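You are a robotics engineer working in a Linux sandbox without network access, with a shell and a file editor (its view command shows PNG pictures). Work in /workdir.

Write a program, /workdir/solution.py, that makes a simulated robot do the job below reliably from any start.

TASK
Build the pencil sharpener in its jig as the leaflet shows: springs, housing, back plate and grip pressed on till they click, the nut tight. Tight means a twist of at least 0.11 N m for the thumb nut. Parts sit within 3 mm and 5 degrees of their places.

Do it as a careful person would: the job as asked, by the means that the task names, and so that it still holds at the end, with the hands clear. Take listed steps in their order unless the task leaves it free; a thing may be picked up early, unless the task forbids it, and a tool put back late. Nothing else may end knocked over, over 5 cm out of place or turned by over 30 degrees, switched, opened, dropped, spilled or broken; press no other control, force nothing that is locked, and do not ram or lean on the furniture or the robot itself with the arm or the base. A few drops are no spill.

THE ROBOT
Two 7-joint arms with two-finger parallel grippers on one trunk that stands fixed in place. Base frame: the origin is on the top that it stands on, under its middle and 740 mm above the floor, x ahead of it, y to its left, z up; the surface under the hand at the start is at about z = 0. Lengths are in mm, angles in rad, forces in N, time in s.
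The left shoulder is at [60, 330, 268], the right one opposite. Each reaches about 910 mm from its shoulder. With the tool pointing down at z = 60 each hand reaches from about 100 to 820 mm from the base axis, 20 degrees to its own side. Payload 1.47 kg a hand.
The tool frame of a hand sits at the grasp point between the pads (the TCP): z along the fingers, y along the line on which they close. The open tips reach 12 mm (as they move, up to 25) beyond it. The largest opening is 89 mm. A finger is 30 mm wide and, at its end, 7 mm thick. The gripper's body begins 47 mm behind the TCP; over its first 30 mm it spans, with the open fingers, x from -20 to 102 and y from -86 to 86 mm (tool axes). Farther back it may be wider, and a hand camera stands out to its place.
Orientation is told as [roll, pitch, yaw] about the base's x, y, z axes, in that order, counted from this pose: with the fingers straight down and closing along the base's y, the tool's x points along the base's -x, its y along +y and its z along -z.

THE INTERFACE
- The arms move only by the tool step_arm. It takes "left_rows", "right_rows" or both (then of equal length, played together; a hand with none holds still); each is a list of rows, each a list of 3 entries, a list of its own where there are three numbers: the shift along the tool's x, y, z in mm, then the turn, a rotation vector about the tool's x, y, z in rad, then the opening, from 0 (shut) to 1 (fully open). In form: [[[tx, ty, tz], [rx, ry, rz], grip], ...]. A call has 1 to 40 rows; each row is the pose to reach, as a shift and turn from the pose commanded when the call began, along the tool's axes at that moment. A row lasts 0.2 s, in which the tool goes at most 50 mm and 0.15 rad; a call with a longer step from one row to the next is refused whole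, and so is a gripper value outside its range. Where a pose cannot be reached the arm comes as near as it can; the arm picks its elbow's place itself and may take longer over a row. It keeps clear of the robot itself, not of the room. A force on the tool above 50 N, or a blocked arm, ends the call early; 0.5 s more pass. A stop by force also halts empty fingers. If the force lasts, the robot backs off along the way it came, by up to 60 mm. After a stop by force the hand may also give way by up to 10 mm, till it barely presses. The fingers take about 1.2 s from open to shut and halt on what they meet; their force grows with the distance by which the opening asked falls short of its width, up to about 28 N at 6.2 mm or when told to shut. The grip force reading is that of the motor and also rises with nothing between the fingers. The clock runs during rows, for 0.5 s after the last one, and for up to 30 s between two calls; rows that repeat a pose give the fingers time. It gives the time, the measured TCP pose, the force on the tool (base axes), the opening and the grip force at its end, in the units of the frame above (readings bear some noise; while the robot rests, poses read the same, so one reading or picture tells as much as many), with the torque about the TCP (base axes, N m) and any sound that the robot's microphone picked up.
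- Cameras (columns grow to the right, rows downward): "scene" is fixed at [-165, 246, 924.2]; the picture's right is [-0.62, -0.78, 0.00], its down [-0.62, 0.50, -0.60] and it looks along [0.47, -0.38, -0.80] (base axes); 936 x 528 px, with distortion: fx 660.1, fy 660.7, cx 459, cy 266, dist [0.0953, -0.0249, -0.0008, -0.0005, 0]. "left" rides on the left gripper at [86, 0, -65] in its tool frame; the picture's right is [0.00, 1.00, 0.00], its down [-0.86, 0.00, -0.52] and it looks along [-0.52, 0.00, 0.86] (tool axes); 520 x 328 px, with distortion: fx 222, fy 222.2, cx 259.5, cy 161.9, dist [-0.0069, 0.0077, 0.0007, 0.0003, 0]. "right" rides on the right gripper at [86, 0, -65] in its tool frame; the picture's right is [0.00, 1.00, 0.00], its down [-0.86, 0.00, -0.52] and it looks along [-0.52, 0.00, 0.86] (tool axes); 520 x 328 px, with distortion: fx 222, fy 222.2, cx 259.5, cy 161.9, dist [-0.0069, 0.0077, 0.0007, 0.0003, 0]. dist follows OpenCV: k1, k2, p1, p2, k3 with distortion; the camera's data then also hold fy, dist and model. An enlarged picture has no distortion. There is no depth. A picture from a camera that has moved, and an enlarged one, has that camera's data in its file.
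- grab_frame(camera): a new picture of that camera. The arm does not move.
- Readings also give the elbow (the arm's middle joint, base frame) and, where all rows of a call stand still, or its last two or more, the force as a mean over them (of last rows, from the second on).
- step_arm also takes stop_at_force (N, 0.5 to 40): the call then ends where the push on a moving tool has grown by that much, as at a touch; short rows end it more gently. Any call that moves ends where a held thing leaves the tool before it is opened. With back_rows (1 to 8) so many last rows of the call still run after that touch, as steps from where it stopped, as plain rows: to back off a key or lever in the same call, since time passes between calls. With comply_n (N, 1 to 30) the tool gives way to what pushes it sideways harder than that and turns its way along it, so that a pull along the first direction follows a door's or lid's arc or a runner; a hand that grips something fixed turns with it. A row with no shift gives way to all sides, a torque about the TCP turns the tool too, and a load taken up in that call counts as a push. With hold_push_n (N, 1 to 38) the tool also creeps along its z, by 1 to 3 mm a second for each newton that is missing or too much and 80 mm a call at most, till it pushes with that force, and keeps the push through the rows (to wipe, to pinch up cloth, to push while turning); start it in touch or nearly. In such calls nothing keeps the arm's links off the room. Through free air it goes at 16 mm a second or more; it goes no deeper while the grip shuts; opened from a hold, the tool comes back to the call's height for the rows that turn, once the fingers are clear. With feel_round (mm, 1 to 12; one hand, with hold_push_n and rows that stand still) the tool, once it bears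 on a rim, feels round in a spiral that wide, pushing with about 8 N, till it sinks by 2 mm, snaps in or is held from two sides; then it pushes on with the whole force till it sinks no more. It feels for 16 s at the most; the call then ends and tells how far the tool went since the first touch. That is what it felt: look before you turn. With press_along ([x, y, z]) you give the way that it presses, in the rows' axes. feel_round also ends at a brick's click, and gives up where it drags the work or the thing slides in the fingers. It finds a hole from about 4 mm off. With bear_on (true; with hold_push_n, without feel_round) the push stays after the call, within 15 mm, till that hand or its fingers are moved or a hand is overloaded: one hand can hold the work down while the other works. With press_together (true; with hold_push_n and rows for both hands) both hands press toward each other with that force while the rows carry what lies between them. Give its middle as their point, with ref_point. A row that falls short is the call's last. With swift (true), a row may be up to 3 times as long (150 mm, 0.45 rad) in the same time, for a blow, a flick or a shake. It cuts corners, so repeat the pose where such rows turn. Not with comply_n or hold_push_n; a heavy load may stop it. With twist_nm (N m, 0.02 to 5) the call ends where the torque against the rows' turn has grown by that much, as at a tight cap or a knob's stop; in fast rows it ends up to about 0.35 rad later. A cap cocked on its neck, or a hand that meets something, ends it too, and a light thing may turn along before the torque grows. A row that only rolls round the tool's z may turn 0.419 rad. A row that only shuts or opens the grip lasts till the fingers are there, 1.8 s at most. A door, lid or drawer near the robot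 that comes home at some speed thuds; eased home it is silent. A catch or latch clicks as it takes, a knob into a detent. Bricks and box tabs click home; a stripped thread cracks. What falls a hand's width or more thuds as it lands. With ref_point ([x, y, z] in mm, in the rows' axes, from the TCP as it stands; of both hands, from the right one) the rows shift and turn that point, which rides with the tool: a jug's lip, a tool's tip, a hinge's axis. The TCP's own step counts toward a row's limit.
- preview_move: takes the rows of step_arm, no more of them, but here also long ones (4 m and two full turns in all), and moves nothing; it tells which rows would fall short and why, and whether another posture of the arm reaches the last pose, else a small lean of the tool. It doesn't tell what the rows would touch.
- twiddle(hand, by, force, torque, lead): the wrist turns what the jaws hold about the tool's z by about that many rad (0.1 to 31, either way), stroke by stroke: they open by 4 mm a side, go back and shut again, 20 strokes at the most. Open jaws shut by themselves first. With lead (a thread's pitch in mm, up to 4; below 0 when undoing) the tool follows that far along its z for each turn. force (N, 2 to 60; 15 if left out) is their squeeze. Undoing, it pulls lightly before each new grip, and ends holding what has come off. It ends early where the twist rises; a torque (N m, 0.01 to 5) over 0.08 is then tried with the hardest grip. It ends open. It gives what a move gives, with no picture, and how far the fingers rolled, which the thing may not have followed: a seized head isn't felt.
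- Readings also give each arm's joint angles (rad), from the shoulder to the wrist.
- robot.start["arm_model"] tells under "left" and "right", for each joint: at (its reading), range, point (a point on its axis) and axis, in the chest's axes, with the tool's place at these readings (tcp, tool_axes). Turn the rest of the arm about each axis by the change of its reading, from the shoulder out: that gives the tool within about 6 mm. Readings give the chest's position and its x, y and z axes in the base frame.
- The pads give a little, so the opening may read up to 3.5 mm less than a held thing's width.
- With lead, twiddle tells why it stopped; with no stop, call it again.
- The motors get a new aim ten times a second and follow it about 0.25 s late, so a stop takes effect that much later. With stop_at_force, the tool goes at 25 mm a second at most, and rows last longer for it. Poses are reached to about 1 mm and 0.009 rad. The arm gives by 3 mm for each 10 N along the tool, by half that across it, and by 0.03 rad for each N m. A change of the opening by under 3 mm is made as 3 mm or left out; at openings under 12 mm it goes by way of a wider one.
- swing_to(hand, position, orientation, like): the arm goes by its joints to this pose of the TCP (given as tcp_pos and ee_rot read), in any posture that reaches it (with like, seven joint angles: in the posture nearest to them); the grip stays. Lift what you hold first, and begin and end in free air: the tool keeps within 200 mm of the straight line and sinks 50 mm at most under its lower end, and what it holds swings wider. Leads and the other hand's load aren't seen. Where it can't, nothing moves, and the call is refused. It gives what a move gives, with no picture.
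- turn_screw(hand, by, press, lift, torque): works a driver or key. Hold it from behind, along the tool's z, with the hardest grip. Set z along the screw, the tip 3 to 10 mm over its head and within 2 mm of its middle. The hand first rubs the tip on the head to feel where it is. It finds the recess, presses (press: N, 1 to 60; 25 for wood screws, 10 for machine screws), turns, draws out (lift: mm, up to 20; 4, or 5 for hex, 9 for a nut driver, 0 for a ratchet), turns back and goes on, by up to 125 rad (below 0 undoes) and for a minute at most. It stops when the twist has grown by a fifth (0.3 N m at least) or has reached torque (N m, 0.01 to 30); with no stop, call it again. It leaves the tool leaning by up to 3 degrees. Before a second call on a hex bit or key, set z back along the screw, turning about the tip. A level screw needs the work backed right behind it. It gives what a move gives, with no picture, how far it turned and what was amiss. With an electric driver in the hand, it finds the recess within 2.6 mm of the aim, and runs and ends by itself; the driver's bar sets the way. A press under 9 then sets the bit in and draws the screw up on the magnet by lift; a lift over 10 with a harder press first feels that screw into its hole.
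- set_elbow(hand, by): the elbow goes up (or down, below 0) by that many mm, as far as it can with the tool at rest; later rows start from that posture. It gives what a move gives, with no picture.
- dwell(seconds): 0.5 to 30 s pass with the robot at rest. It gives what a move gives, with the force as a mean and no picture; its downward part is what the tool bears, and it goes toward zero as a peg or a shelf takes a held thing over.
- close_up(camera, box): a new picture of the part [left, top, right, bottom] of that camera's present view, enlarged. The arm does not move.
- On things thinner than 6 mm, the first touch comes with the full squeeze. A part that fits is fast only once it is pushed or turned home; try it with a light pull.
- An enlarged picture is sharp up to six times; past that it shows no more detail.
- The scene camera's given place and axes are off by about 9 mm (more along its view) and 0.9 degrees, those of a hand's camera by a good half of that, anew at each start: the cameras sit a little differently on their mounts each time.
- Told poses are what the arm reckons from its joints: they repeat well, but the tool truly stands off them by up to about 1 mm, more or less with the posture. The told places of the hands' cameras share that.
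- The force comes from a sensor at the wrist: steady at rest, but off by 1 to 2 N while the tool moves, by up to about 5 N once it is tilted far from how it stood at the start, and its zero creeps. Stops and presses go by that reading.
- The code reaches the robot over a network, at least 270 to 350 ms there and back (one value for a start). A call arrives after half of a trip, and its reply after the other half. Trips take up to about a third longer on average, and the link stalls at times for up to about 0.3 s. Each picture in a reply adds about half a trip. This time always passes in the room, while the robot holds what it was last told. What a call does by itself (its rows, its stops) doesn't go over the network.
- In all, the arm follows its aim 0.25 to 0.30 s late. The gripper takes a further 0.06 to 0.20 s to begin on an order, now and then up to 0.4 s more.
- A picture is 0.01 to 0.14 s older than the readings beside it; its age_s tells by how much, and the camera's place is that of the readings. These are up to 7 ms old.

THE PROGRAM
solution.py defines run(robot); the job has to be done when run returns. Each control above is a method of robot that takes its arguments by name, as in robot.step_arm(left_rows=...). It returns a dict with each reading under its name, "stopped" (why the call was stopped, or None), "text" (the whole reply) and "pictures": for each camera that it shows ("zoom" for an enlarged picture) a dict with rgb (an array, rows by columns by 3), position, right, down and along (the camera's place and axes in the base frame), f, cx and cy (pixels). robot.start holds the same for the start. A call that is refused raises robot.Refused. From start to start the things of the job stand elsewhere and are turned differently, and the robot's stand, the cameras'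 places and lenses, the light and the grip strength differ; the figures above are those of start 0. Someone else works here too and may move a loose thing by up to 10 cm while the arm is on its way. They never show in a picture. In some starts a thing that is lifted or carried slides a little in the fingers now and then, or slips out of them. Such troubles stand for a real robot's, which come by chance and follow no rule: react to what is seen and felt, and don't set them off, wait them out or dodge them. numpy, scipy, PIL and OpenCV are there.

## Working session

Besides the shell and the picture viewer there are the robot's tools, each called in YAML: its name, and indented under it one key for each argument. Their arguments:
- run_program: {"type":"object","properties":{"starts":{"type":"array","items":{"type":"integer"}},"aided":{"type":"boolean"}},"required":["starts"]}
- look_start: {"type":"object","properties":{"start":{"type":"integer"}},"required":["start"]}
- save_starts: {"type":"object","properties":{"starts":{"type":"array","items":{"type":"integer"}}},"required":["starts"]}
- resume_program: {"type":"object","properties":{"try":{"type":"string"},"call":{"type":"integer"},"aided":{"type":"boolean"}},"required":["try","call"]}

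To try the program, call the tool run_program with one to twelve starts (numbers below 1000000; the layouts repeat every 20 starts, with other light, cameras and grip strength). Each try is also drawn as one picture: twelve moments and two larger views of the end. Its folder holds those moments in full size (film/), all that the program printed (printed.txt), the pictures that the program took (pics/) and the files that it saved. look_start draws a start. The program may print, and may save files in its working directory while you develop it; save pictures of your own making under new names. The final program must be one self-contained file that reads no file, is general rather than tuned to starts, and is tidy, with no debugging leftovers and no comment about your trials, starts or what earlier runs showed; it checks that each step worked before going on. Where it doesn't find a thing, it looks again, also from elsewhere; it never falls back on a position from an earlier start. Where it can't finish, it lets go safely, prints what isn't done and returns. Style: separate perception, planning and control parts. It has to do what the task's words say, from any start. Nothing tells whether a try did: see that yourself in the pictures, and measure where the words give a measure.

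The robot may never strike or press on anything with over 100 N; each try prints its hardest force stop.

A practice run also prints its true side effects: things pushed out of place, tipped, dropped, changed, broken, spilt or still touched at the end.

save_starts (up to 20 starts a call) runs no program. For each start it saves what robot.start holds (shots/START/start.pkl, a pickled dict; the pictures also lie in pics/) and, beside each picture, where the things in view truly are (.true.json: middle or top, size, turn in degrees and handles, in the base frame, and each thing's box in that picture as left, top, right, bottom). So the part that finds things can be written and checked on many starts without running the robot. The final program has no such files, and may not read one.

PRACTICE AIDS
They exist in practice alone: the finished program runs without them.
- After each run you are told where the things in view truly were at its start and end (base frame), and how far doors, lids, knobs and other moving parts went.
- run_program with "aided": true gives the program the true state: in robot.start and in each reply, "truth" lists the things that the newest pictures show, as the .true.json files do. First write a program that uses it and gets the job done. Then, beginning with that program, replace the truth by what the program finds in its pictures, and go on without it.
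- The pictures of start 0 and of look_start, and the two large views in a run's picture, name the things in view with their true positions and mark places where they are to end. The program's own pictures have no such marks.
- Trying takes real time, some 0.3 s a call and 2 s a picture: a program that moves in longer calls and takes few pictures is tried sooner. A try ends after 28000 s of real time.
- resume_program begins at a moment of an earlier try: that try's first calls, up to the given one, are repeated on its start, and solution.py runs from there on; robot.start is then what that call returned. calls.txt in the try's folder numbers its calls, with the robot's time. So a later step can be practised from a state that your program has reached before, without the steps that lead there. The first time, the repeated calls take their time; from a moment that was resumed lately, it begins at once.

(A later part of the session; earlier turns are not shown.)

```bash
cd /workdir && cat src/00_head.py src/10_shape.py src/15_parts.py
```

```text
"""Builds the pencil sharpener in its jig, step by step as the leaflet shows.

Sections: geometry, part models, perception, planning, control, the job.
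Lengths are in mm, angles in rad, forces in N.  Poses are 4x4 matrices.
A hand's frame has its origin at the TCP, z towards the wrist and x away from the camera.
The jig's frame has its origin under the spindle, on the table, and x towards the chuck's tabs.
"""
from dataclasses import dataclass, replace
from functools import cached_property

import cv2
import numpy as np
from scipy.spatial import Delaunay, cKDTree
from scipy.spatial.transform import Rotation

# =============================================================================
# Geometry
# =============================================================================

def rigid(rotation=np.eye(3), position=(0, 0, 0)):
    pose = np.eye(4)
    pose[:3, :3], pose[:3, 3] = rotation, position
    return pose


def flat(x=0.0, y=0.0, z=0.0, yaw=0.0):
    """Pose of an upright thing."""
    c, s = np.cos(yaw), np.sin(yaw)
    return rigid([[c, -s, 0], [s, c, 0], [0, 0, 1]], (x, y, z))


def leaning(lean):
    """A turn about y that tips z towards -x."""
    return from_vector([0, 0, 0, 0, -lean, 0])


def inverse(pose):
    return rigid(pose[:3, :3].T, -pose[:3, :3].T @ pose[:3, 3])


def apply(pose, points):
    return np.asarray(points, float) @ pose[:3, :3].T + pose[:3, 3]


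def from_vector(vector):
    """Pose from a shift and a rotation vector."""
    return rigid(Rotation.from_rotvec(vector[3:]).as_matrix(), vector[:3])


def to_vector(pose):
    return np.r_[pose[:3, 3], Rotation.from_matrix(pose[:3, :3]).as_rotvec()]


def shifted(pose, dx=0.0, dy=0.0, dz=0.0):
    return flat(dx, dy, dz) @ pose


def yaw_of(pose):
    return float(np.arctan2(-pose[0, 1], pose[1, 1]))


def between(a, b, share):
    return a @ from_vector(share * to_vector(inverse(a) @ b))


def steps_along(poses, shift, turn):
    """The poses after the first, with others put between them so that no step is longer than this shift and turn."""
    path = []
    for start, goal in zip(poses, poses[1:]):
        step = to_vector(inverse(start) @ goal)
        n = int(max(1, np.ceil(np.linalg.norm(step[:3]) / shift), np.ceil(np.linalg.norm(step[3:]) / turn)))
        path += [between(start, goal, (i + 1) / n) for i in range(n)]
    return path


def distance(a, b):
    return float(np.linalg.norm(a[:3, 3] - b[:3, 3]))


def grid(low, high, step):
    x, y = np.meshgrid(np.arange(low[0] + step / 2, high[0], step), np.arange(low[1] + step / 2, high[1], step))
    return np.c_[x.ravel(), y.ravel()]


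def at_height(xy, z):
    return np.c_[xy, np.full(len(xy), z)]


def tilt_of(pose):
    return float(np.arccos(min(1.0, abs(pose[2, 2]))))


def wrap(angle, period=2 * np.pi):
    return (angle + period / 2) % period - period / 2


def unit(vectors):
    return vectors / np.maximum(np.linalg.norm(vectors, axis=-1, keepdims=True), 1e-9)


def cross2(a, b):
    return a[..., 0] * b[..., 1] - a[..., 1] * b[..., 0]


# =============================================================================
# Part models
# =============================================================================

@dataclass
class Prism:
    """An upright solid between two heights; its first loop is the outline, the others are holes."""
    loops: list
    low: float
    high: float
    colour: str = ""
    clear: bool = False

    def __post_init__(self):
        self.starts = np.vstack(self.loops)
        self.runs = np.vstack([np.roll(loop, -1, 0) - loop for loop in self.loops])
        self.corner_min, self.corner_max = self.starts.min(0), self.starts.max(0)

    def covers(self, xy):
        rise = xy[:, None, 1] - self.starts[:, 1]
        spans = (rise >= 0) != (rise - self.runs[:, 1] >= 0)
        left = cross2(self.runs, xy[:, None] - self.starts) * self.runs[:, 1] > 0
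        return (spans & left).sum(1) % 2 == 1

    @cached_property
    def corners(self):
        return np.r_[at_height(self.loops[0], self.low), at_height(self.loops[0], self.high)]

    def face(self, step):
        """Points inside the top face."""
        xy = grid(self.corner_min, self.corner_max, step)
        return at_height(xy[self.covers(xy)], self.high)

    def border(self, step):
        """Points round the top face."""
        counts = np.ceil(np.linalg.norm(self.runs, axis=1) / step).astype(int)
        xy = [start + np.outer(np.arange(n) / max(n, 1), run) for start, run, n in zip(self.starts, self.runs, counts)]
        return at_height(np.vstack(xy), self.high)

    def blocks(self, points, eye):
        """Which of the sight lines from the points to the eye pass through this solid."""
        rays = eye - points
        slope = np.where(np.abs(rays[:, 2]) < 1e-6, 1e-6, rays[:, 2])
        t = np.sort(np.c_[self.low - points[:, 2], self.high - points[:, 2]] / slope[:, None], axis=1).clip(0, 1)
        a, b = points[:, :2] + t[:, :1] * rays[:, :2], points[:, :2] + t[:, 1:] * rays[:, :2]
        near = np.flatnonzero((t[:, 1] > t[:, 0]) & (np.maximum(a, b) > self.corner_min).all(1)
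                              & (np.minimum(a, b) < self.corner_max).all(1))
        hit = np.zeros(len(points), bool)
        if len(near):
            a, step = a[near], (b - a)[near, None]
            gap = self.starts - a[:, None]
            det = cross2(step, self.runs) + 1e-12
            s, u = cross2(gap, self.runs) / det, cross2(gap, step) / det
            hit[near] = ((s > 0) & (s < 1) & (u >= 0) & (u < 1)).any(1) | self.covers(a)
        return hit


class Shape:
    """A rigid thing: solids that hide and collide, and points on the edges that a camera can see.

    An edge point has a tangent and an outward direction.  With a radius it lies inside a rounded
    edge or on a cylinder's axis, and what is seen is the silhouette at that distance from it.
    """

    def __init__(self, spacing=1.0):
        self.spacing = spacing
        self.prisms = []
        self.rows = []
        self._edges = None

    @property
    def edges(self):
        if self._edges is None:
            table = np.vstack(self.rows)
            self._edges = table[:, :3], table[:, 3:6], table[:, 6:9], table[:, 9], table[:, 10]
        return self._edges

    @cached_property
    def tops(self):
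        """Points on what a hand meets from above."""
        return np.vstack([points for p in self.prisms for points in (p.border(4 * self.spacing), p.face(8 * self.spacing))])

    @cached_property
    def corners(self):
        return np.vstack([prism.corners for prism in self.prisms])

    @cached_property
    def radius(self):
        return float(np.linalg.norm(self.corners[:, :2], axis=1).max())

    def count(self, length, least=2):
        return max(least, int(round(length / self.spacing)))

    def add(self, points, tangents, outward, radius=0.0, weight=1.0):
        n = len(points)
        self.rows.append(np.c_[points, np.broadcast_to(tangents, (n, 3)), np.broadcast_to(outward, (n, 3)),
                               np.full(n, radius), np.full(n, weight)])
        self._edges = None

    def line(self, a, b, outward, radius=0.0, weight=1.0):
        a, b = np.array(a, float), np.array(b, float)
        n = self.count(np.linalg.norm(b - a))
        self.add(a + np.outer((np.arange(n) + 0.5) / n, b - a), unit(b - a), outward, radius, weight)

    def arc(self, x, y, z, r, start=0.0, sweep=2 * np.pi, side=1, radius=0.0, weight=1.0):
        n = self.count(r * sweep, int(sweep * 4))
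        angle = start + sweep * (np.arange(n) + 0.5) / n
        c, s, zero = np.cos(angle), np.sin(angle), np.zeros(n)
        self.add(np.c_[x + r * c, y + r * s, zero + z], np.c_[-s, c, zero], np.c_[side * c, side * s, zero + 0.5],
                 radius, weight)

    def flanks(self, x, y, r, low, high, weight=1.0):
        """The two silhouettes of an upright cylinder."""
        for a, b in ((low, high), (high, low)):
            self.line((x, y, a), (x, y, b), (0, 0, 0), r, weight)

    def rim(self, x0, x1, y0, y1, z, corners=(0, 0), side=1, radius=0.0, weight=1.0):
        """A level rectangle; corners are the radii at its low-x and high-x ends."""
        back, front = corners
        self.line((x0 + back, y0, z), (x1 - front, y0, z), (0, -side, 0.5), radius, weight)
        self.line((x0 + back, y1, z), (x1 - front, y1, z), (0, side, 0.5), radius, weight)
        self.line((x0, y0 + back, z), (x0, y1 - back, z), (-side, 0, 0.5), radius, weight)
        self.line((x1, y0 + front, z), (x1, y1 - front, z), (side, 0, 0.5), radius, weight)
        for x, y, r, start in corner_arcs(x0, x1, y0, y1, corners):
            if r > 1:
                self.arc(x, y, z, r, start, np.pi / 2, side, radius, weight)

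    def uprights(self, x0, x1, y0, y1, low, high, corners=(0, 0), weight=1.0):
        for x, y, r, start in corner_arcs(x0, x1, y0, y1, corners):
            middle = start + np.pi / 4
            self.line((x, y, low), (x, y, high), (np.cos(middle), np.sin(middle), 0), r, weight)

    def solid(self, outline, low, high, colour, holes=(), clear=False):
        self.prisms.append(Prism([outline, *holes], low, high, colour, clear))

    def box(self, x0, x1, y0, y1, low, high, colour, corners=(0, 0), holes=(), bevel=0.0, weight=1.0, foot=0.5):
        """A block; its top edges may be rounded by the bevel, and its foot line counts less."""
        y0, y1 = sorted((y0, y1))
        self.solid(rectangle(x0, x1, y0, y1, corners), low, high - 0.6 * bevel, colour, holes)
        inner = tuple(max(0.0, r - bevel) for r in corners)
        self.rim(x0 + bevel, x1 - bevel, y0 + bevel, y1 - bevel, high - bevel, inner, 1, bevel, weight)
        if foot:
            self.rim(x0, x1, y0, y1, low + 0.5 * bevel, corners, weight=weight * foot)
        self.uprights(x0, x1, y0, y1, low + bevel, high - bevel, corners, weight)

    def guide(self, x0, x1, y0, y1, low, high, colour, inset, taper):
        """A block whose top is chamfered."""
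        y0, y1 = sorted((y0, y1))
        self.box(x0, x1, y0, y1, low, high - taper, colour)
        self.solid(rectangle(x0 + inset, x1 - inset, y0 + inset, y1 - inset), high - taper, high, colour)
        self.rim(x0 + inset, x1 - inset, y0 + inset, y1 - inset, high, weight=0.5)

    def cylinder(self, x, y, r, low, high, colour, bore=0.0, bevel=0.0, weight=1.0, foot=0.5):
        self.solid(circle(x, y, r), low, high - 0.6 * bevel, colour, [circle(x, y, bore)] if bore else ())
        self.flanks(x, y, r, low + bevel, high - bevel, weight)
        self.arc(x, y, high - bevel, r - bevel, radius=bevel, weight=weight)
        if foot:
            self.arc(x, y, low + bevel, r, weight=weight * foot)
        if bore:
            self.arc(x, y, high - bevel, bore, side=-1, weight=weight)

    def pin(self, x, y, r, low, high, colour, tip, taper=2.0, weight=1.0):
        """A rod whose end tapers to the tip radius."""
        self.solid(circle(x, y, r), low, high - taper, colour)
        self.solid(circle(x, y, tip), high - taper, high, colour)
        self.flanks(x, y, r, low + 1, high - taper, weight)
        self.arc(x, y, high, tip, weight=weight)

    def teeth(self, count, root, tip, z, phase=0.0, weight=1.0):
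        """The outline of a gear's teeth, inner ones if the tip radius is the smaller."""
        side = np.sign(tip - root)
        for middle in phase + np.arange(count) * 2 * np.pi / count:
            angles = middle + np.array([-0.7, -0.3, -0.13, 0.13, 0.3]) * 2 * np.pi / count
            corners = np.c_[np.cos(angles), np.sin(angles)] * np.c_[[root, root, tip, tip, root]]
            for a, b in zip(corners, corners[1:]):
                self.line((*a, z), (*b, z), (*(side * unit(b - a)[::-1] * [1, -1]), 0.5), weight=weight)


def joined(bodies):
    """One shape made of several upright ones, given as (shape, pose)."""
    whole = Shape()
    for shape, pose in bodies:
        pose = flat(*pose[:3, 3], yaw_of(pose))
        turn, (x, y, z) = pose[:3, :3].T, pose[:3, 3]
        points, tangents, outward, radius, weight = shape.edges
        whole.rows.append(np.c_[apply(pose, points), tangents @ turn, outward @ turn, radius, weight])
        whole.prisms += [Prism([loop @ turn[:2, :2] + (x, y) for loop in p.loops], p.low + z, p.high + z, p.colour, p.clear)
                         for p in shape.prisms]
    return whole


def corner_arcs(x0, x1, y0, y1, corners):
    back, front = corners
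    return [(x1 - front, y1 - front, front, 0.0), (x0 + back, y1 - back, back, np.pi / 2),
            (x0 + back, y0 + back, back, np.pi), (x1 - front, y0 + front, front, 1.5 * np.pi)]


def rectangle(x0, x1, y0, y1, corners=(0, 0)):
    return np.array([(x + r * np.cos(start + a), y + r * np.sin(start + a))
                     for x, y, r, start in corner_arcs(x0, x1, y0, y1, corners)
                     for a in np.linspace(0, np.pi / 2, 7 if r > 0 else 1)])


def circle(x, y, r):
    angle = np.linspace(0, 2 * np.pi, 16 if r < 6 else 32, endpoint=False)
    return np.c_[x + r * np.cos(angle), y + r * np.sin(angle)]


BODY = (-82, 30, -29, 29)
BODY_CORNERS = (4.4, 13.5)
RODS = [(16.5, 16.5), (-16.5, -16.5)]
POSTS = [(-16.5, 16.5), (16.5, -16.5)]
ROLLER_ORBIT, CRANK_LENGTH = 10.5, 46.0


def jig_shape():
    shape = Shape(1.2)
    shape.box(-96, 54, -45, 45, 0, 10, "dark", corners=(4, 4), bevel=0.9)
    shape.box(-85.5, -29.5, -34, 34, 10, 22.5, "grey")
    shape.guide(-29.5, -23.5, -20, 20, 10, 15.5, "grey", 1.0, 1.5)
    for side in (1, -1):
        shape.box(-38, -14, side * 45, side * 67, 0, 3, "dark")
        shape.guide(6, 22, side * 23.5, side * 35.5, 10, 22.5, "grey", 1.0, 1.5)
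        shape.guide(23.5, 29.5, side * 16, side * 22, 10, 15.5, "grey", 1.0, 1.5)
        for x0, x1, y0, y1 in ((-78, -66, 29.5, 35.5), (6, 18, 29.5, 35.5), (-88.5, -82.5, 12, 24), (30.5, 34.5, 16, 22)):
            shape.guide(x0, x1, side * y0, side * y1, 10, 28, "brass", 1.0, 2.0)
    return shape


def block_shape():
    shape = Shape(1.5)
    shape.box(-100, 100, -25, 25, 0, 12, "wood", corners=(4.4, 4.4), bevel=0.5)
    return shape


def chuck_shape():
    shape = Shape(1.0)
    shape.box(-23, 23, -23, 23, 0, 12, "brass", corners=(7.5, 7.5), bevel=0.7, holes=[circle(0, 0, 5.5)])
    shape.arc(0, 0, 11.5, 5.5, side=-1)
    for side, (x, y) in zip((1, -1), RODS):
        shape.pin(x, y, 2.5, 12, 46, "steel", 1.5)
        shape.box(23, 40, side * 5, side * 13, 0, 10, "cream", bevel=1, weight=0.5)
    return shape


def front_plate_shape():
    shape = Shape(1.0)
    window, bores = (-75.5, -32.5, -23.5, 23.5), [(0, 0, 4.55)] + [(x, y, 3.1) for x, y in RODS]
    shape.box(*BODY, 0, 8, "teal", BODY_CORNERS, [rectangle(*window)] + [circle(*bore) for bore in bores], bevel=0.5)
    for z in (0, 8):
        shape.rim(*window, z, side=-1)
        for x, y, r in bores:
            shape.arc(x, y, z, r, side=-1)
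    shape.cylinder(0, 0, 11, 8, 12.5, "teal", bore=8.4)
    for x, y in POSTS:
        shape.cylinder(x, y, 4, 8, 48, "teal")
        shape.pin(x, y, 2, 48, 58, "teal", 1.2)
    for lip in ((-21, 9, 24, 25.6), (-21, 9, -25.6, -24), (25, 26.6, -9, 9), (-78.6, -77, -9, 9)):
        shape.box(*lip, 8, 12, "teal", bevel=0.6, weight=0.4)
    return shape


def spring_shape():
    shape = Shape(0.5)
    shape.cylinder(0, 0, 5.25, 0, 20, "steel", weight=0.3)
    shape.cylinder(0, 0, 5.4, 20, 29, "black", bevel=0.4)
    return shape


def drawer_shape():
    shape = Shape(1.0)
    shape.box(-21, 21, -23, 23, 0, 54, "clear")
    shape.prisms[0].clear = True
    shape.solid(rectangle(12.6, 16.7, -19.7, 19.7), 54, 54.1, "red")
    shape.rim(12.6, 16.7, -19.7, 19.7, 54.1, weight=2)
    return shape


def sleeve_shape(radius, height, bore, colour):
    shape = Shape(0.5)
    shape.cylinder(0, 0, radius, 0, height, colour, bore=bore, bevel=0.4)
    return shape


def spindle_shape():
    shape = Shape(0.5)
    shape.cylinder(0, 0, 3.5, 2, 10, "steel")
    shape.cylinder(0, 0, 8, 10, 15, "steel")
    shape.box(6.5, 14.8, -4.5, 4.5, 10.5, 14.3, "steel")
    shape.pin(ROLLER_ORBIT, 0, 2, 14.3, 40, "steel", 1.2)
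    shape.cylinder(0, 0, 4, 15, 65, "steel")
    shape.box(-2.8, 2.8, -2.8, 2.8, 65, 71, "steel", weight=2, foot=1)
    shape.pin(0, 0, 2.5, 72, 84, "steel", 1.5, taper=1)
    return shape


def roller_shape():
    shape = Shape(0.5)
    shape.cylinder(0, 0, 6, 0, 22, "steel", weight=0.4)
    shape.solid(circle(0, 0, 5), 22, 28, "brass", [circle(0, 0, 2.3)])
    shape.arc(0, 0, 28, 2.3, side=-1, weight=3)
    return shape


def ring_gear_shape():
    shape = Shape(0.8)
    shape.solid(circle(0, 0, 21), 0, 8, "cream", [circle(0, 0, 15.5)])
    shape.flanks(0, 0, 21, 0, 8)
    for z, weight in ((0, 0.5), (8, 1.0)):
        shape.arc(0, 0, z, 21, weight=weight)
    for x, y in POSTS:
        shape.cylinder(x, y, 4.7, 0, 8, "cream", bore=2.4, weight=2)
    return shape


def housing_shape():
    shape = Shape(1.5)
    inside, corners = (-79, 27, -26, 26), (1.4, 10.5)
    shape.box(*BODY, 0, 52, "red", BODY_CORNERS, [rectangle(*inside, corners)])
    for z in (0, 52):
        shape.rim(*inside, z, corners, side=-1)
    return shape


def back_plate_shape():
    shape = Shape(1.2)
    shape.box(*BODY, 3, 11, "teal", BODY_CORNERS, [circle(0, 0, 4.6)], bevel=0.6)
    shape.arc(0, 0, 11, 4.6, side=-1, weight=2)
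    return shape


def crank_shape():
    shape = Shape(0.6)
    taper = np.arcsin((9 - 6) / CRANK_LENGTH)
    ends = [(0, 9, -np.pi / 2 - taper, np.pi + 2 * taper), (-CRANK_LENGTH, 6, np.pi / 2 + taper, np.pi - 2 * taper)]
    outline = [(x + r * np.cos(a), r * np.sin(a)) for x, r, start, sweep in ends for a in start + np.linspace(0, sweep, 12)]
    shape.solid(np.array(outline), 0, 8, "steel", [rectangle(-3.2, 3.2, -3.2, 3.2)])
    for z in (0, 8):
        for x, r, start, sweep in ends:
            shape.arc(x, 0, z, r, start, sweep)
        shape.line((*outline[11], z), (*outline[12], z), (0, 1, 0.5))
        shape.line((*outline[23], z), (*outline[0], z), (0, -1, 0.5))
    for x, r, _, _ in ends:
        shape.flanks(x, 0, r, 0, 8)
    shape.rim(-3.2, 3.2, -3.2, 3.2, 8, side=-1)
    shape.pin(-CRANK_LENGTH, 0, 2.5, 8, 24, "steel", 1.5)
    return shape


def grip_shape():
    shape = Shape(0.5)
    shape.cylinder(0, 0, 7.6, 0, 16.7, "cream", foot=1)
    for r, high in ((8.6, 20), (6.5, 25)):
        shape.solid(circle(0, 0, r), 19, high, "cream")
        shape.arc(0, 0, high, r)
    return shape


def nut_shape():
    shape = Shape(0.6)
    shape.cylinder(0, 0, 12, 4, 13, "brass", weight=0.5)
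    shape.arc(0, 0, 13, 2.8, side=-1, weight=3)
    return shape


def leaflet_shape():
    """A white sheet on a board that leans back towards x."""
    shape = Shape(4.0)
    foot, top, half = np.array([-97.5, 0, 5]), np.array([52, 0, 263]), np.array([0, 210, 0])
    for side, end in ((-1, foot), (1, top)):
        shape.line(foot + side * half, top + side * half, (0, side, 0))
        shape.line(end - half, end + half, side * unit(top - foot))
    stairs = np.linspace(foot, top, 21)
    for (x0, _, z0), (x1, _, z1) in zip(stairs, stairs[1:]):
        shape.solid(rectangle(x0, x1 + 4, -210, 210), z0 - 5, z1, "white", clear=True)
    return shape


def arm_base_shape():
    shape = Shape(2.0)
    shape.solid(circle(0, 0, 63), 0, 10, "white")
    for low, high in ((0, 30), (30, 60), (60, 100), (100, 150), (150, 210)):
        shape.solid(circle(0, 0, 47), low, high, "white")
    shape.solid(circle(0, 0, 60), 210, 320, "white")
    return shape


def trunk_shape():
    shape = Shape(2.0)
    for low, high in ((0, 20), (20, 60)):
        shape.solid(circle(0, 0, 50), low, high, "dark")
    shape.solid(rectangle(-50, 75, -25, 25), 85, 118, "dark")
    shape.solid(circle(-75, 0, 36), 85, 125, "dark")
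    for low in range(120, 720, 40):
        shape.solid(circle(-0.3 * (low - 100), 0, 25), low, low + 40, "dark")
    return shape


FULL_OPENING = 88.8
PAD_HALF_WIDTH = 16.0
TOOL_AXES = np.array([-1.0, 1.0, -1.0])


def finger_reach(opening):
    """How far the tips lie beyond the TCP; the fingers swing on links."""
    return float(np.sqrt(55 ** 2 - (opening / 2 - 8.93) ** 2) - 30.04)


def finger_boxes(opening):
    """The fingers as boxes (x0, x1, y0, y1, z0) in the hand's frame, each reaching up to the wrist."""
    tip, gap = -finger_reach(opening), opening / 2
    finger = [(-16, 16, gap, gap + 7, tip), (-8, 8, gap + 7, gap + 14, tip + 8), (-18, 18, gap, gap + 30, tip + 41),
              (-20, 20, gap, gap + 42, tip + 55)]
    return finger + [(x0, x1, -y1, -y0, z) for x0, x1, y0, y1, z in finger]


def hand_boxes(opening):
    return finger_boxes(opening) + [(-102, 38, -38, 38, 47), (-48, 48, -48, 48, 130)]


def fingers_shape(opening):
    """What the fingers hide from the hand's own camera."""
    shape = Shape()
    for x0, x1, y0, y1, z in finger_boxes(opening):
        shape.solid(rectangle(x0, x1, y0, y1), z, 80, "black")
    return shape


@dataclass
class Grasp:
    """Where the fingers take a part: a spot on it, the height of the tips, its width there and the hand's heading.

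    aside puts the spot that far towards the camera's edge of the pads.  A leaning hand holds it by the pads' lower corners.
    """
    x: float
    y: float
    tip: float
    width: float
    yaw: float
    aside: float = 0.0
    lean: float = 0.0

    @property
    def hand(self):
        """The hand's pose in the part's frame."""
        inset = min(PAD_HALF_WIDTH, 1.2 / np.tan(self.lean)) if self.lean else PAD_HALF_WIDTH - self.aside
        corner = flat(self.x, self.y, self.tip, self.yaw) @ flat(-inset) @ leaning(self.lean)
        return corner @ flat(PAD_HALF_WIDTH, 0, finger_reach(self.width))

    @property
    def opening(self):
        return min(self.width + 12, FULL_OPENING)


def grasps(x, y, tip, width, yaw=np.pi, ways=2, aside=0.0):
    return [Grasp(x, y, tip, width, yaw + i * 2 * np.pi / ways, aside) for i in range(ways)]


@dataclass(eq=False)
class Part:
    """A thing on the table, and for the sharpener's parts how it is taken and fitted.

    turns: in how many ways it looks the same when turned.  seat: its place in the jig's frame.
    halts: the heights above the seat at which it is lined up, each with the part that it has to meet.
    grasps: how it is held to be fitted, best first.  handles: how else it may be held to be moved.
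    rest: the height above the seat at which it comes to a stop, or is let go if the fingers have no room lower down.
    peek: how far the hand stands back along its x at a halt, so that the part doesn't hide what it has to meet.
    """
    name: str
    shape: Shape
    turns: int = 1
    seat: np.ndarray = None
    halts: list = ()
    grasps: list = ()
    handles: list = ()
    rest: float = 0.0
    slides_home: bool = False
    clicks: bool = False
    peek: float = 0.0


ROUND = 24
TABLE_HEIGHT = 0.4
CRANK_SAG = 0.16
TRUNK, ARM_BASE = trunk_shape(), arm_base_shape()
JIG = Part("jig", jig_shape(), seat=flat())
BLOCK = Part("pegged block", block_shape())
LEAFLET = Part("leaflet", leaflet_shape())
CHUCK = Part("chuck", chuck_shape(), 1, flat(0, 0, 10), [(21, JIG)], grasps(-11.75, 0, 3, 46),
             grasps(*RODS[0], 20, 5, ways=12) + grasps(*RODS[1], 20, 5, ways=12))
FRONT = Part("front plate", front_plate_shape(), 1, flat(0, 0, 22.5), [(38, JIG)], grasps(-20, 0, 2, 58),
             grasps(*POSTS[0], 28, 8, ways=12) + grasps(*POSTS[1], 28, 8, ways=12))
SPRINGS = [Part(f"spring {i + 1}", spring_shape(), ROUND, flat(x, y, 30.5), [(30, CHUCK)], grasps(0, 0, 20, 10.8, 0.75 * np.pi),
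                rest=2.2, clicks=True) for i, (x, y) in enumerate(RODS)]
BUSH = Part("bush", sleeve_shape(8, 14, 4.05, "brass"), ROUND, flat(0, 0, 30.5), [(48, FRONT), (8, FRONT)],
            grasps(0, 0, 8, 16, 1.25 * np.pi, aside=12.7), grasps(0, 0, 3, 16, ways=1), rest=1.5, slides_home=True)
DRAWER = Part("drawer", drawer_shape(), 1, flat(-54, 0, 22.5), [(16, FRONT)], grasps(0, 0, 32, 46), grasps(0, 0, 32, 42, np.pi / 2))
SPINDLE = Part("spindle", spindle_shape(), 1, flat(0, 0, 34.5, np.pi), [(14, BUSH)], grasps(0, 0, 46, 8, 0))
ROLLER = Part("roller", roller_shape(), ROUND, flat(-ROLLER_ORBIT, 0, 49.5), [(29, SPINDLE)], grasps(0, 0, 20, 12),
              rest=13, slides_home=True, peek=3)
RING = Part("ring gear", ring_gear_shape(), 2, flat(0, 0, 70.5), [(14, FRONT)], grasps(0, 0, 2, 42, 0.75 * np.pi),
            [Grasp(0, 0, 1.5, 42, 0.75 * np.pi + turn) for turn in (0, -0.3, 0.3, -0.55, 0.55)] + [Grasp(0, 0, 1.5, 56, np.pi / 4)])
HOUSING = Part("housing", housing_shape(), 1, flat(0, 0, 30.5), [(56, FRONT), (8, FRONT)], grasps(-26, 0, 36, 58),
               grasps(-80.5, 0, 36, 3, np.pi / 2) + grasps(28.5, 0, 36, 3, np.pi / 2), rest=1.4, clicks=True)
BACK = Part("back plate", back_plate_shape(), 1, flat(0, 0, 79.5), [(41, SPINDLE), (7, HOUSING)], grasps(-22, 0, 4.5, 58),
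            rest=0.7, clicks=True)
COLLAR = Part("collar", sleeve_shape(9, 8, 4.85, "black"), ROUND, flat(0, 0, 90.5), [(32, SPINDLE)], grasps(0, 0, 2, 18, ways=4),
              grasps(0, 0, 1.2, 18, ways=1), peek=8)
CRANK = Part("crank", crank_shape(), 1, flat(0, 0, 99.5), [(23, SPINDLE)], grasps(-8, 0, 2, 18),
             grasps(-CRANK_LENGTH, 0, 10, 5, ways=24), peek=8)
NUT = Part("thumb nut", nut_shape(), ROUND, flat(0, 0, 107.5), [(15, SPINDLE)], grasps(0, 0, 5, 24, ways=4),
           grasps(0, 0, 2, 24, ways=1), rest=5, peek=12)
GRIP = Part("grip", grip_shape(), ROUND, flat(-CRANK_LENGTH, 0, 107.5), [(20, CRANK)], grasps(0, 0, 10, 17, ways=4),
            rest=0.9, clicks=True, peek=6)
STEPS = [CHUCK, FRONT, *SPRINGS, BUSH, DRAWER, SPINDLE, ROLLER, RING, HOUSING, BACK, COLLAR, CRANK, NUT, GRIP]
PEGS = {SPINDLE: flat(-70, 0, 2), ROLLER: flat(-15, 0, 12), SPRINGS[0]: flat(30, 0, 12), SPRINGS[1]: flat(75, 0, 12)}
TURNING = [SPINDLE, ROLLER, CRANK, NUT, GRIP]
```

```bash
cd /workdir && cat src/20_view.py src/30_fit.py src/35_search.py src/38_world.py
```

```text
# =============================================================================
# Perception
# =============================================================================

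class View:
    """An undistorted picture by a hand's camera (x right, y down, z along the view), and how the hand stood."""

    def __init__(self, picture, hand, mount, opening):
        self.rgb = picture["rgb"]
        self.focal = picture["f"]
        self.centre = np.array([picture["cx"], picture["cy"]])
        self.size = np.array(self.rgb.shape[1::-1])
        self.hand, self.opening, self.fingers = hand, opening, (fingers_shape(opening), hand)
        self.pose = hand @ mount
        self._slopes = {}

    @cached_property
    def channels(self):
        """Brightness and two colour differences."""
        r, g, b = cv2.split(self.rgb.astype(np.float32))
        return cv2.merge([(r + g + b) / 3, r - g, (r + g) / 2 - b])

    def free_of(self, bodies=()):
        """One in the picture; zero at its border and where the fingers or these bodies are."""
        mask = np.zeros(self.size[::-1], np.float32)
        mask[1:-1, 1:-1] = 1
        for shape, pose in (self.fingers, *bodies):
            for prism in shape.prisms:
                pixels = self.project(apply(pose, prism.corners)).clip(-9999, 9999).astype(np.int32)
                cv2.fillConvexPoly(mask, cv2.convexHull(pixels), 0)
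        return cv2.erode(mask, np.ones((7, 7)))

    @cached_property
    def clear(self):
        return self.free_of()

    def sample(self, picture, points):
        """A picture's values where these points show; zero outside it."""
        pixels = self.project(points).astype(np.float32)
        rows = pixels.reshape(len(pixels), -1, 2)
        values = cv2.remap(picture, rows[..., 0], rows[..., 1], cv2.INTER_LINEAR)
        return values.reshape(*pixels.shape[:-1], *picture.shape[2:])

    def project(self, points):
        local = (points - self.pose[:3, 3]) @ self.pose[:3, :3]
        return self.centre + self.focal * local[..., :2] / np.maximum(local[..., 2:], 1.0)

    def rays(self, pixels):
        pixels = (np.asarray(pixels, float) - self.centre) / self.focal
        return np.concatenate([pixels, np.ones_like(pixels[..., :1])], -1) @ self.pose[:3, :3].T

    def onto_plane(self, pixels, z):
        rays = self.rays(pixels)
        return self.pose[:3, 3] + rays * (z - self.pose[2, 3]) / np.minimum(rays[..., 2:], -1e-3)

    def contains(self, pixels, margin=3):
        return ((pixels > margin) & (pixels < self.size - 1 - margin)).all(-1)

    def slopes(self, blur):
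        """The channels' gradients by column and by row, and the brightness."""
        if blur not in self._slopes:
            picture = cv2.GaussianBlur(self.channels, (0, 0), blur)
            self._slopes[blur] = [cv2.Scharr(picture, -1, dx, 1 - dx, scale=blur / 32) for dx in (1, 0)]
            self._slopes[blur].append(picture[..., 0] + 25.0)
        return self._slopes[blur]

    def edge_strength(self, pixels, normals, offsets, blur):
        """At places along each normal: the slope across the edge, and its contrast if it runs the expected way."""
        tangents = normals[:, ::-1] * [-1, 1]
        across = along = level = 0.0
        for slide in (-1.5 * blur, 0.0, 1.5 * blur):
            at = ((pixels + slide * tangents)[:, None] + offsets[:, None] * normals[:, None]).astype(np.float32)
            gx, gy, light = (cv2.remap(g, at[..., 0], at[..., 1], cv2.INTER_LINEAR, borderMode=cv2.BORDER_REPLICATE)
                             for g in self.slopes(blur))
            across = across + gx * normals[:, None, :1] + gy * normals[:, None, 1:]
            along = along + gx * tangents[:, None, :1] + gy * tangents[:, None, 1:]
            level = level + light
        size = np.linalg.norm(across, axis=2)
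        return size, np.maximum(0.0, size - 0.8 * np.linalg.norm(along, axis=2)) / level


def hidden(points, eye, bodies):
    """Which points the bodies, as (shape, pose), hide from the eye."""
    result = np.zeros(len(points), bool)
    for shape, pose in bodies:
        back = inverse(pose)
        local, local_eye = apply(back, points), apply(back, eye)
        for prism in shape.prisms:
            if not prism.clear:
                result |= prism.blocks(local, local_eye)
    return result


def contour(shape, pose, eye):
    """The shape's edge points as seen from the eye: places, tangents, outward directions and which of them exist."""
    points, tangents, outward, radius, _ = shape.edges
    upright = (radius > 0) & (np.abs(tangents[:, 2]) > 0.99)
    points, tangents, outward = apply(pose, points), tangents @ pose[:3, :3].T, outward @ pose[:3, :3].T
    sight = unit(points - eye)
    side = unit(np.cross(tangents, sight))
    facing = (side * outward).sum(1)
    side[facing < -1e-6] *= -1
    on_corner = np.abs(outward).sum(1) > 1e-6
    exists = ~(upright & on_corner & (np.abs(facing) < 0.7))
    outward = np.where(upright[:, None], side, outward)
    on_silhouette = upright | ((outward * sight).sum(1) > -0.35)
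    side = np.where(on_silhouette[:, None], side, unit(outward + 0.5 * pose[:3, 2]))
    return points + radius[:, None] * side, tangents, outward, exists


class EdgeTrace:
    """The visible edge points of a shape in one view, with the picture's edges along their normals."""

    def __init__(self, view, shape, pose, others, reach, blur=1.0):
        eye = view.pose[:3, 3]
        points, tangents, outward, exists = contour(shape, pose, eye)
        pixels = view.project(points)
        index = np.flatnonzero(exists & view.contains(pixels))
        index = index[~hidden(points[index] + 0.25 * outward[index], eye, [(shape, pose)])]
        free = points[index] + 0.25 * outward[index] + 0.8 * unit(eye - points[index])
        index = index[~hidden(free, eye, [view.fingers, *others])]
        self.view, self.index = view, index
        self.points, self.pixels = points[index], pixels[index]
        run = view.project(self.points + 0.01 * tangents[index]) - self.pixels
        self.normals = unit(run)[:, ::-1] * [1, -1]
        self.scale = view.focal / np.linalg.norm(pose[:3, 3] - eye)
        self.weights = shape.edges[4][index] * np.minimum(1.0, np.linalg.norm(run, axis=1) / 0.01 / self.scale + 0.1)
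        steps = int(np.ceil(max(4.0, reach * self.scale) / (0.6 * blur)))
        self.offsets = np.arange(-steps, steps + 1) * 0.6 * blur
        if len(index):
            size, strength = view.edge_strength(self.pixels, self.normals, self.offsets, blur)
            self._find_peaks(size, strength)

    def _find_peaks(self, size, strength):
        before, here, after = size[:, :-2], size[:, 1:-1], size[:, 2:]
        peak = (here > before) & (here >= after)
        quality = strength[:, 1:-1] ** 2
        quality = np.where(peak, quality / (quality + 0.025 ** 2), 0.0)
        bend = np.minimum(before - 2 * here + after, -1e-9)
        place = self.offsets[1:-1] + np.clip(0.5 * (before - after) / bend, -1, 1) * (self.offsets[1] - self.offsets[0])
        best = np.argsort(-quality, axis=1)[:, :max(4, len(self.offsets) // 8)]
        self.peaks, self.quality = np.take_along_axis(place, best, 1), np.take_along_axis(quality, best, 1)

    def displacement(self, points):
        return ((self.view.project(points) - self.pixels) * self.normals).sum(-1)

    def match(self, shift, width):
        """For edge points shifted along their normals: how far off the picture's edge is, and how sure that is."""
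        miss = self.peaks - shift[:, None]
        share = self.quality * np.exp(-0.5 * (miss / width) ** 2)
        total = share.sum(1)
        return (share * miss).sum(1) / (total + 1e-9), total / (total + 0.25), share.max(1)


@dataclass
class Fit:
    """A pose found in pictures: the share of its edges that the pictures bear out, and how many were in view."""
    pose: np.ndarray
    score: float
    points: int


def sensitivities(trace, pivot):
    """How far each edge point moves across its edge, in pixels, for small shifts and turns about the pivot."""
    arms = trace.points - pivot[:3, 3]
    moves = [np.broadcast_to(axis, arms.shape) for axis in pivot[:3, :3].T]
    moves += [np.cross(axis, arms) for axis in pivot[:3, :3].T]
    return np.stack([trace.displacement(trace.points + 1e-4 * move) / 1e-4 for move in moves], 1)


def traces_of(views, shape, pose, others, width):
    traces = []
    for view in views:
        scale = view.focal / np.linalg.norm(pose[:3, 3] - view.pose[:3, 3])
        trace = EdgeTrace(view, shape, pose, others, 2.5 * width, 1.0 if width * scale < 5 else 2.0)
        if len(trace.index):
            traces.append(trace)
    return traces


def settle(traces, jacobians, width, spread, offset):
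    """The step in the unknowns that lays the edge points on the pictures' edges, given their prior spread."""
    step = np.zeros(len(spread))
    for _ in range(8):
        matrix, pull = np.diag(spread ** -2.0), -(offset + step) / spread ** 2
        for trace, jacobian in zip(traces, jacobians):
            pixels = max(0.8, width * trace.scale)
            miss, sure, _ = trace.match(jacobian @ step, pixels)
            weight = sure * trace.weights / (3 * pixels ** 2)
            matrix += jacobian.T @ (jacobian * weight[:, None])
            pull += jacobian.T @ (weight * miss)
        step += np.linalg.solve(matrix, pull)
    return step


def rate(views, shape, pose, others=(), width=0.25):
    traces = traces_of(views, shape, pose, others, width)
    if not traces:
        return Fit(pose, 0.0, 0)
    found = np.concatenate([t.match(np.zeros(len(t.index)), max(1.0, width * t.scale))[2] for t in traces])
    weights = np.concatenate([t.weights for t in traces])
    return Fit(pose, float(found @ weights / (weights.sum() + 3)), len(weights))


def refine(views, shape, pose, spread, others=(), widths=(1.5, 0.8, 0.4, 0.2, 0.2), pivot=None, start=None, width=0.25):
    """Fits a shape's pose; spread is the uncertainty of the given pose along and about the pivot's axes."""
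    pivot = pose if pivot is None else pivot
    spread, rest = np.array(spread, float), inverse(pivot) @ pose
    offset = np.zeros(6) if start is None else to_vector(inverse(pivot) @ start @ inverse(rest))
    for stage in widths:
        frame = pivot @ from_vector(offset)
        traces = traces_of(views, shape, frame @ rest, others, stage)
        step = settle(traces, [sensitivities(trace, frame) for trace in traces], stage, spread, offset)
        offset = to_vector(from_vector(offset) @ from_vector(step))
    return rate(views, shape, pivot @ from_vector(offset) @ rest, others, width)


def calibrate(views, shape, pose, mount):
    """Fits the camera's mount, together with the pose of a thing that it has seen with the hand at several headings."""
    spread = np.array([10, 10, 0.05, 0.002, 0.002, 0.1, 5, 5, 5, 0.01, 0.01, 0.01])
    offset = np.zeros(12)
    for width in (4, 3, 2, 1.2, 0.7, 0.4, 0.25, 0.2, 0.2):
        frame = pose @ from_vector(offset[:6])
        traces = traces_of(views, shape, frame, (), width)
        jacobians = [np.c_[sensitivities(t, frame), -sensitivities(t, t.view.pose)] for t in traces]
        offset += settle(traces, jacobians, width, spread, offset)
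        for view in views:
            view.pose = view.hand @ mount @ from_vector(offset[6:])
    return rate(views, shape, pose @ from_vector(offset[:6])), mount @ from_vector(offset[6:])


class EdgeMap:
    """The edges in some views as they would lie on a level plane, at 1 mm a pixel; directions are kept as doubled angles."""

    def __init__(self, views, low, high, z, known=()):
        self.low = np.floor(low)
        size = (np.ceil(high) - self.low).astype(int)
        self.edges, seen = np.zeros((*size[::-1], 2), np.float32), np.zeros(size[::-1], np.float32)
        for view in views:
            outline = view.onto_plane(view.size * [(0, 0), (1, 0), (1, 1), (0, 1)], z)[:, :2] - self.low
            first, last = outline.min(0).clip(0, size).astype(int), outline.max(0).clip(0, size).astype(int)
            if (last - first > 8).all():
                edges, weight = self._flattened(view, view.free_of(known), self.low + first, last - first, z)
                window = np.s_[first[1]:last[1], first[0]:last[0]]
                self.edges[window] += edges * weight[..., None]
                seen[window] += weight
        self.edges /= np.maximum(seen, 0.05)[..., None]

    @staticmethod
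    def _flattened(view, mask, corner, size, z):
        x, y = np.meshgrid(corner[0] + np.arange(size[0]), corner[1] + np.arange(size[1]))
        points = np.dstack([x, y, np.full(x.shape, z)])
        pixels = view.project(points).astype(np.float32)
        height = view.pose[2, 3] - z
        weight = (height / np.linalg.norm(points - view.pose[:3, 3], axis=2)) ** 2
        weight *= (weight > 0.2) * cv2.remap(mask, pixels[..., 0], pixels[..., 1], cv2.INTER_NEAREST)
        picture = cv2.GaussianBlur(view.channels, (0, 0), max(0.5, 0.4 * view.focal / height))
        picture = cv2.remap(picture, pixels[..., 0], pixels[..., 1], cv2.INTER_LINEAR, borderMode=cv2.BORDER_REPLICATE)
        picture = cv2.GaussianBlur(picture, (0, 0), 0.7)
        gx, gy = (cv2.Scharr(picture, -1, dx, 1 - dx, scale=1 / 32) for dx in (1, 0))
        doubled = np.dstack([(gx * gx - gy * gy).sum(2), (2 * gx * gy).sum(2)])
        floor = (0.025 * (picture[..., :1] + 25.0)) ** 2
        return doubled / (np.linalg.norm(doubled, axis=2, keepdims=True) + floor), weight.astype(np.float32)

    def matches(self, points, tangents, weights, period, count):
        """The best places and yaws, as (score, x, y, yaw), for a flat figure that repeats after that period."""
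        middle = (points.min(0) + points.max(0)) / 2
        radius = np.linalg.norm(points - middle, axis=1).max()
        cell = int(np.clip(round(radius / 16), 1, 4))
        rows, columns = np.array(self.edges.shape[:2]) // cell
        edges = self.edges[:rows * cell, :columns * cell].reshape(rows, cell, columns, cell, 2).mean((1, 3))
        half = int(radius / cell) + 2
        edges = cv2.copyMakeBorder(edges, half, half, half, half, cv2.BORDER_CONSTANT)
        direction, found = 2 * np.arctan2(tangents[:, 0], -tangents[:, 1]), []
        for yaw in np.arange(0, period, 2 * cell / radius) if period else [0.0]:
            turn = flat(yaw=yaw)[:2, :2]
            column, row = np.round((points - middle) @ turn.T / cell).astype(int).T + half
            figure = np.zeros((2 * half + 1, 2 * half + 1, 2), np.float32)
            np.add.at(figure, (row, column), np.c_[np.cos(direction + 2 * yaw), np.sin(direction + 2 * yaw)] * weights[:, None])
            scores = cv2.matchTemplate(edges, figure, cv2.TM_CCORR) / weights.sum()
            for _ in range(count if not period else 3):
                _, score, _, place = cv2.minMaxLoc(scores)
                cv2.circle(scores, place, max(6, half // 2), -1.0, -1)
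                centre = self.low + (np.array(place) + 0.5) * cell - 0.5
                found.append((score, centre, yaw, centre - turn @ middle))
        best = []
        for score, centre, yaw, origin in sorted(found, key=lambda match: -match[0]):
            if all(np.linalg.norm(centre - c) > radius / 2 or abs(wrap(yaw - a, period or 1)) > 0.6 for _, c, a, _ in best):
                best.append((score, centre, yaw, origin))
                if len(best) == count:
                    break
        return [(score, *origin, yaw) for score, _, yaw, origin in best]


def main_face(shape):
    """The height at which the shape has the most level edges, and those edges."""
    points, tangents, _, radius, weights = shape.edges
    heights = np.where(np.abs(tangents[:, 2]) < 0.01, points[:, 2] + radius, np.inf)
    levels = np.unique(heights[np.isfinite(heights)].round())[::-1]
    z = max(levels, key=lambda level: weights[np.abs(heights - level) < 1.6].sum())
    near = np.abs(heights - z) < 1.6
    return float(np.mean(heights[near])), points[near, :2], tangents[near, :2], weights[near]


def best_views(views, shape, pose, count):
    """The views that show most of a thing, and largest."""
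    points = apply(pose, shape.edges[0][::7])

    def worth(view):
        pixels = view.project(points)
        column, row = pixels[view.contains(pixels)].astype(int).T
        return (view.clear[row, column].sum() / len(points)) ** 2 * view.focal / np.linalg.norm(pose[:3, 3] - view.pose[:3, 3])

    worths = np.array([worth(view) for view in views])
    return [views[i] for i in np.argsort(-worths)[:count] if worths[i] > 0.05]


def search(views, shape, turns, low, high, others, count=4):
    """Looks for a thing that stands on the table within a rectangle, apart from the others; gives the fits, best first."""
    face, points, tangents, weights = main_face(shape)
    period = 0.0 if turns == ROUND else 2 * np.pi / turns
    fits = []
    for _, x, y, yaw in EdgeMap(views, low, high, TABLE_HEIGHT + face, others).matches(points, tangents, weights, period, count):
        pose = flat(x, y, TABLE_HEIGHT, yaw)
        spread = (4, 4, 0.5, 1e-4, 1e-4, 0.06 if period else 1e-4)
        fits.append(refine(best_views(views, shape, pose, 3), shape, pose, spread, others, (2.5, 1.5, 0.8, 0.6), width=0.6))
    return sorted(fits, key=lambda fit: -fit.score)


def find_leaflet(view, jig):
    """The leaflet is the bright board beyond the jig."""
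    light = cv2.morphologyEx(view.channels[..., 0], cv2.MORPH_CLOSE, np.ones((9, 9)))
    picture = cv2.merge([np.log(cv2.GaussianBlur(light, (0, 0), 1.5) + 10), view.clear])
    points, _, outward = (column[::3] for column in LEAFLET.shape.edges[:3])
    places = at_height(grid((120, -300), (460, 300), 8), 0)
    best = Fit(jig, 0.0, 0)
    for yaw in np.arange(-0.7, 0.71, 0.03):
        inner, outer = (view.sample(picture, apply(jig, places[:, None] + apply(flat(yaw=yaw), points + reach * outward)))
                        for reach in (-8, 8))
        seen = inner[..., 1] * outer[..., 1]
        scores = ((inner[..., 0] - outer[..., 0]).clip(-0.2, 0.2) * seen).sum(1) / (0.2 * seen.sum(1) + 4)
        best = max(best, Fit(jig @ flat(*places[scores.argmax()], yaw), float(scores.max()), len(points)), key=lambda fit: fit.score)
    return replace(best, pose=refine([view], LEAFLET.shape, best.pose, (5, 5, 0.1, 1e-4, 1e-4, 0.02), widths=(4, 2.5)).pose)


class World:
    """Where the things stand, which parts are still on their pegs, and which are in the jig."""

    AREA = np.array([(-280, -580), (220, 520)])

    def __init__(self, bases):
        self.stand = [(TRUNK, flat())] + [(ARM_BASE, flat(*base)) for base in bases]
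        self.poses, self.pegged, self.fitted = {}, list(PEGS), []
        self.table = np.zeros((0, 2))

    @property
    def frame(self):
        """The jig's frame, or a place ahead of the robot as long as the jig isn't found."""
        return self.poses.get(JIG, flat(280))

    def bodies(self, *without):
        return [(thing.shape, pose) for thing, pose in self.poses.items() if thing not in without]

    def around(self, pose, *without):
        """The bodies that may hide something at this place."""
        return [(shape, at) for shape, at in self.stand + self.bodies(LEAFLET, *without) if distance(at, pose) < shape.radius + 140]

    def members(self, thing):
        """The thing itself and what sits fast on it."""
        riders = {BLOCK: self.pegged, JIG: [part for part in self.fitted if part not in TURNING]}
        return [thing] + riders.get(thing, [])

    def shape(self, thing):
        """A thing's shape with all that sits fast on it."""
        if thing is BLOCK:
            return joined([(BLOCK.shape, flat())] + [(part.shape, PEGS[part]) for part in self.pegged])
        if thing is JIG and self.fitted:
            return joined([(part.shape, inverse(self.frame) @ self.poses[part]) for part in self.members(JIG)])
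        return thing.shape

    def holder(self, part):
        return BLOCK if part in self.pegged else part

    def put(self, thing, pose):
        """Notes where a thing is; what is on the block or in the jig goes with it."""
        if thing is BLOCK:
            self.poses.update({part: pose @ PEGS[part] for part in self.pegged})
        if thing is JIG:
            self.poses.update({part: pose @ inverse(self.frame) @ self.poses[part] for part in self.fitted})
        self.poses[thing] = pose
        self.table = np.r_[self.table, apply(pose, thing.shape.corners)[:, :2]]

    def forget(self, thing):
        for member in self.members(thing):
            self.poses.pop(member, None)

    def lift(self, part):
        """Notes that a part is in a hand."""
        self.forget(part)
        self.pegged = [other for other in self.pegged if other is not part]

    def missing(self):
        """The things whose places aren't known, the largest first."""
        things = [JIG, BLOCK] + [part for part in STEPS if part not in self.pegged]
        return sorted((thing for thing in things if thing not in self.poses), key=lambda thing: -len(thing.shape.tops) * thing.shape.spacing ** 2)
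```

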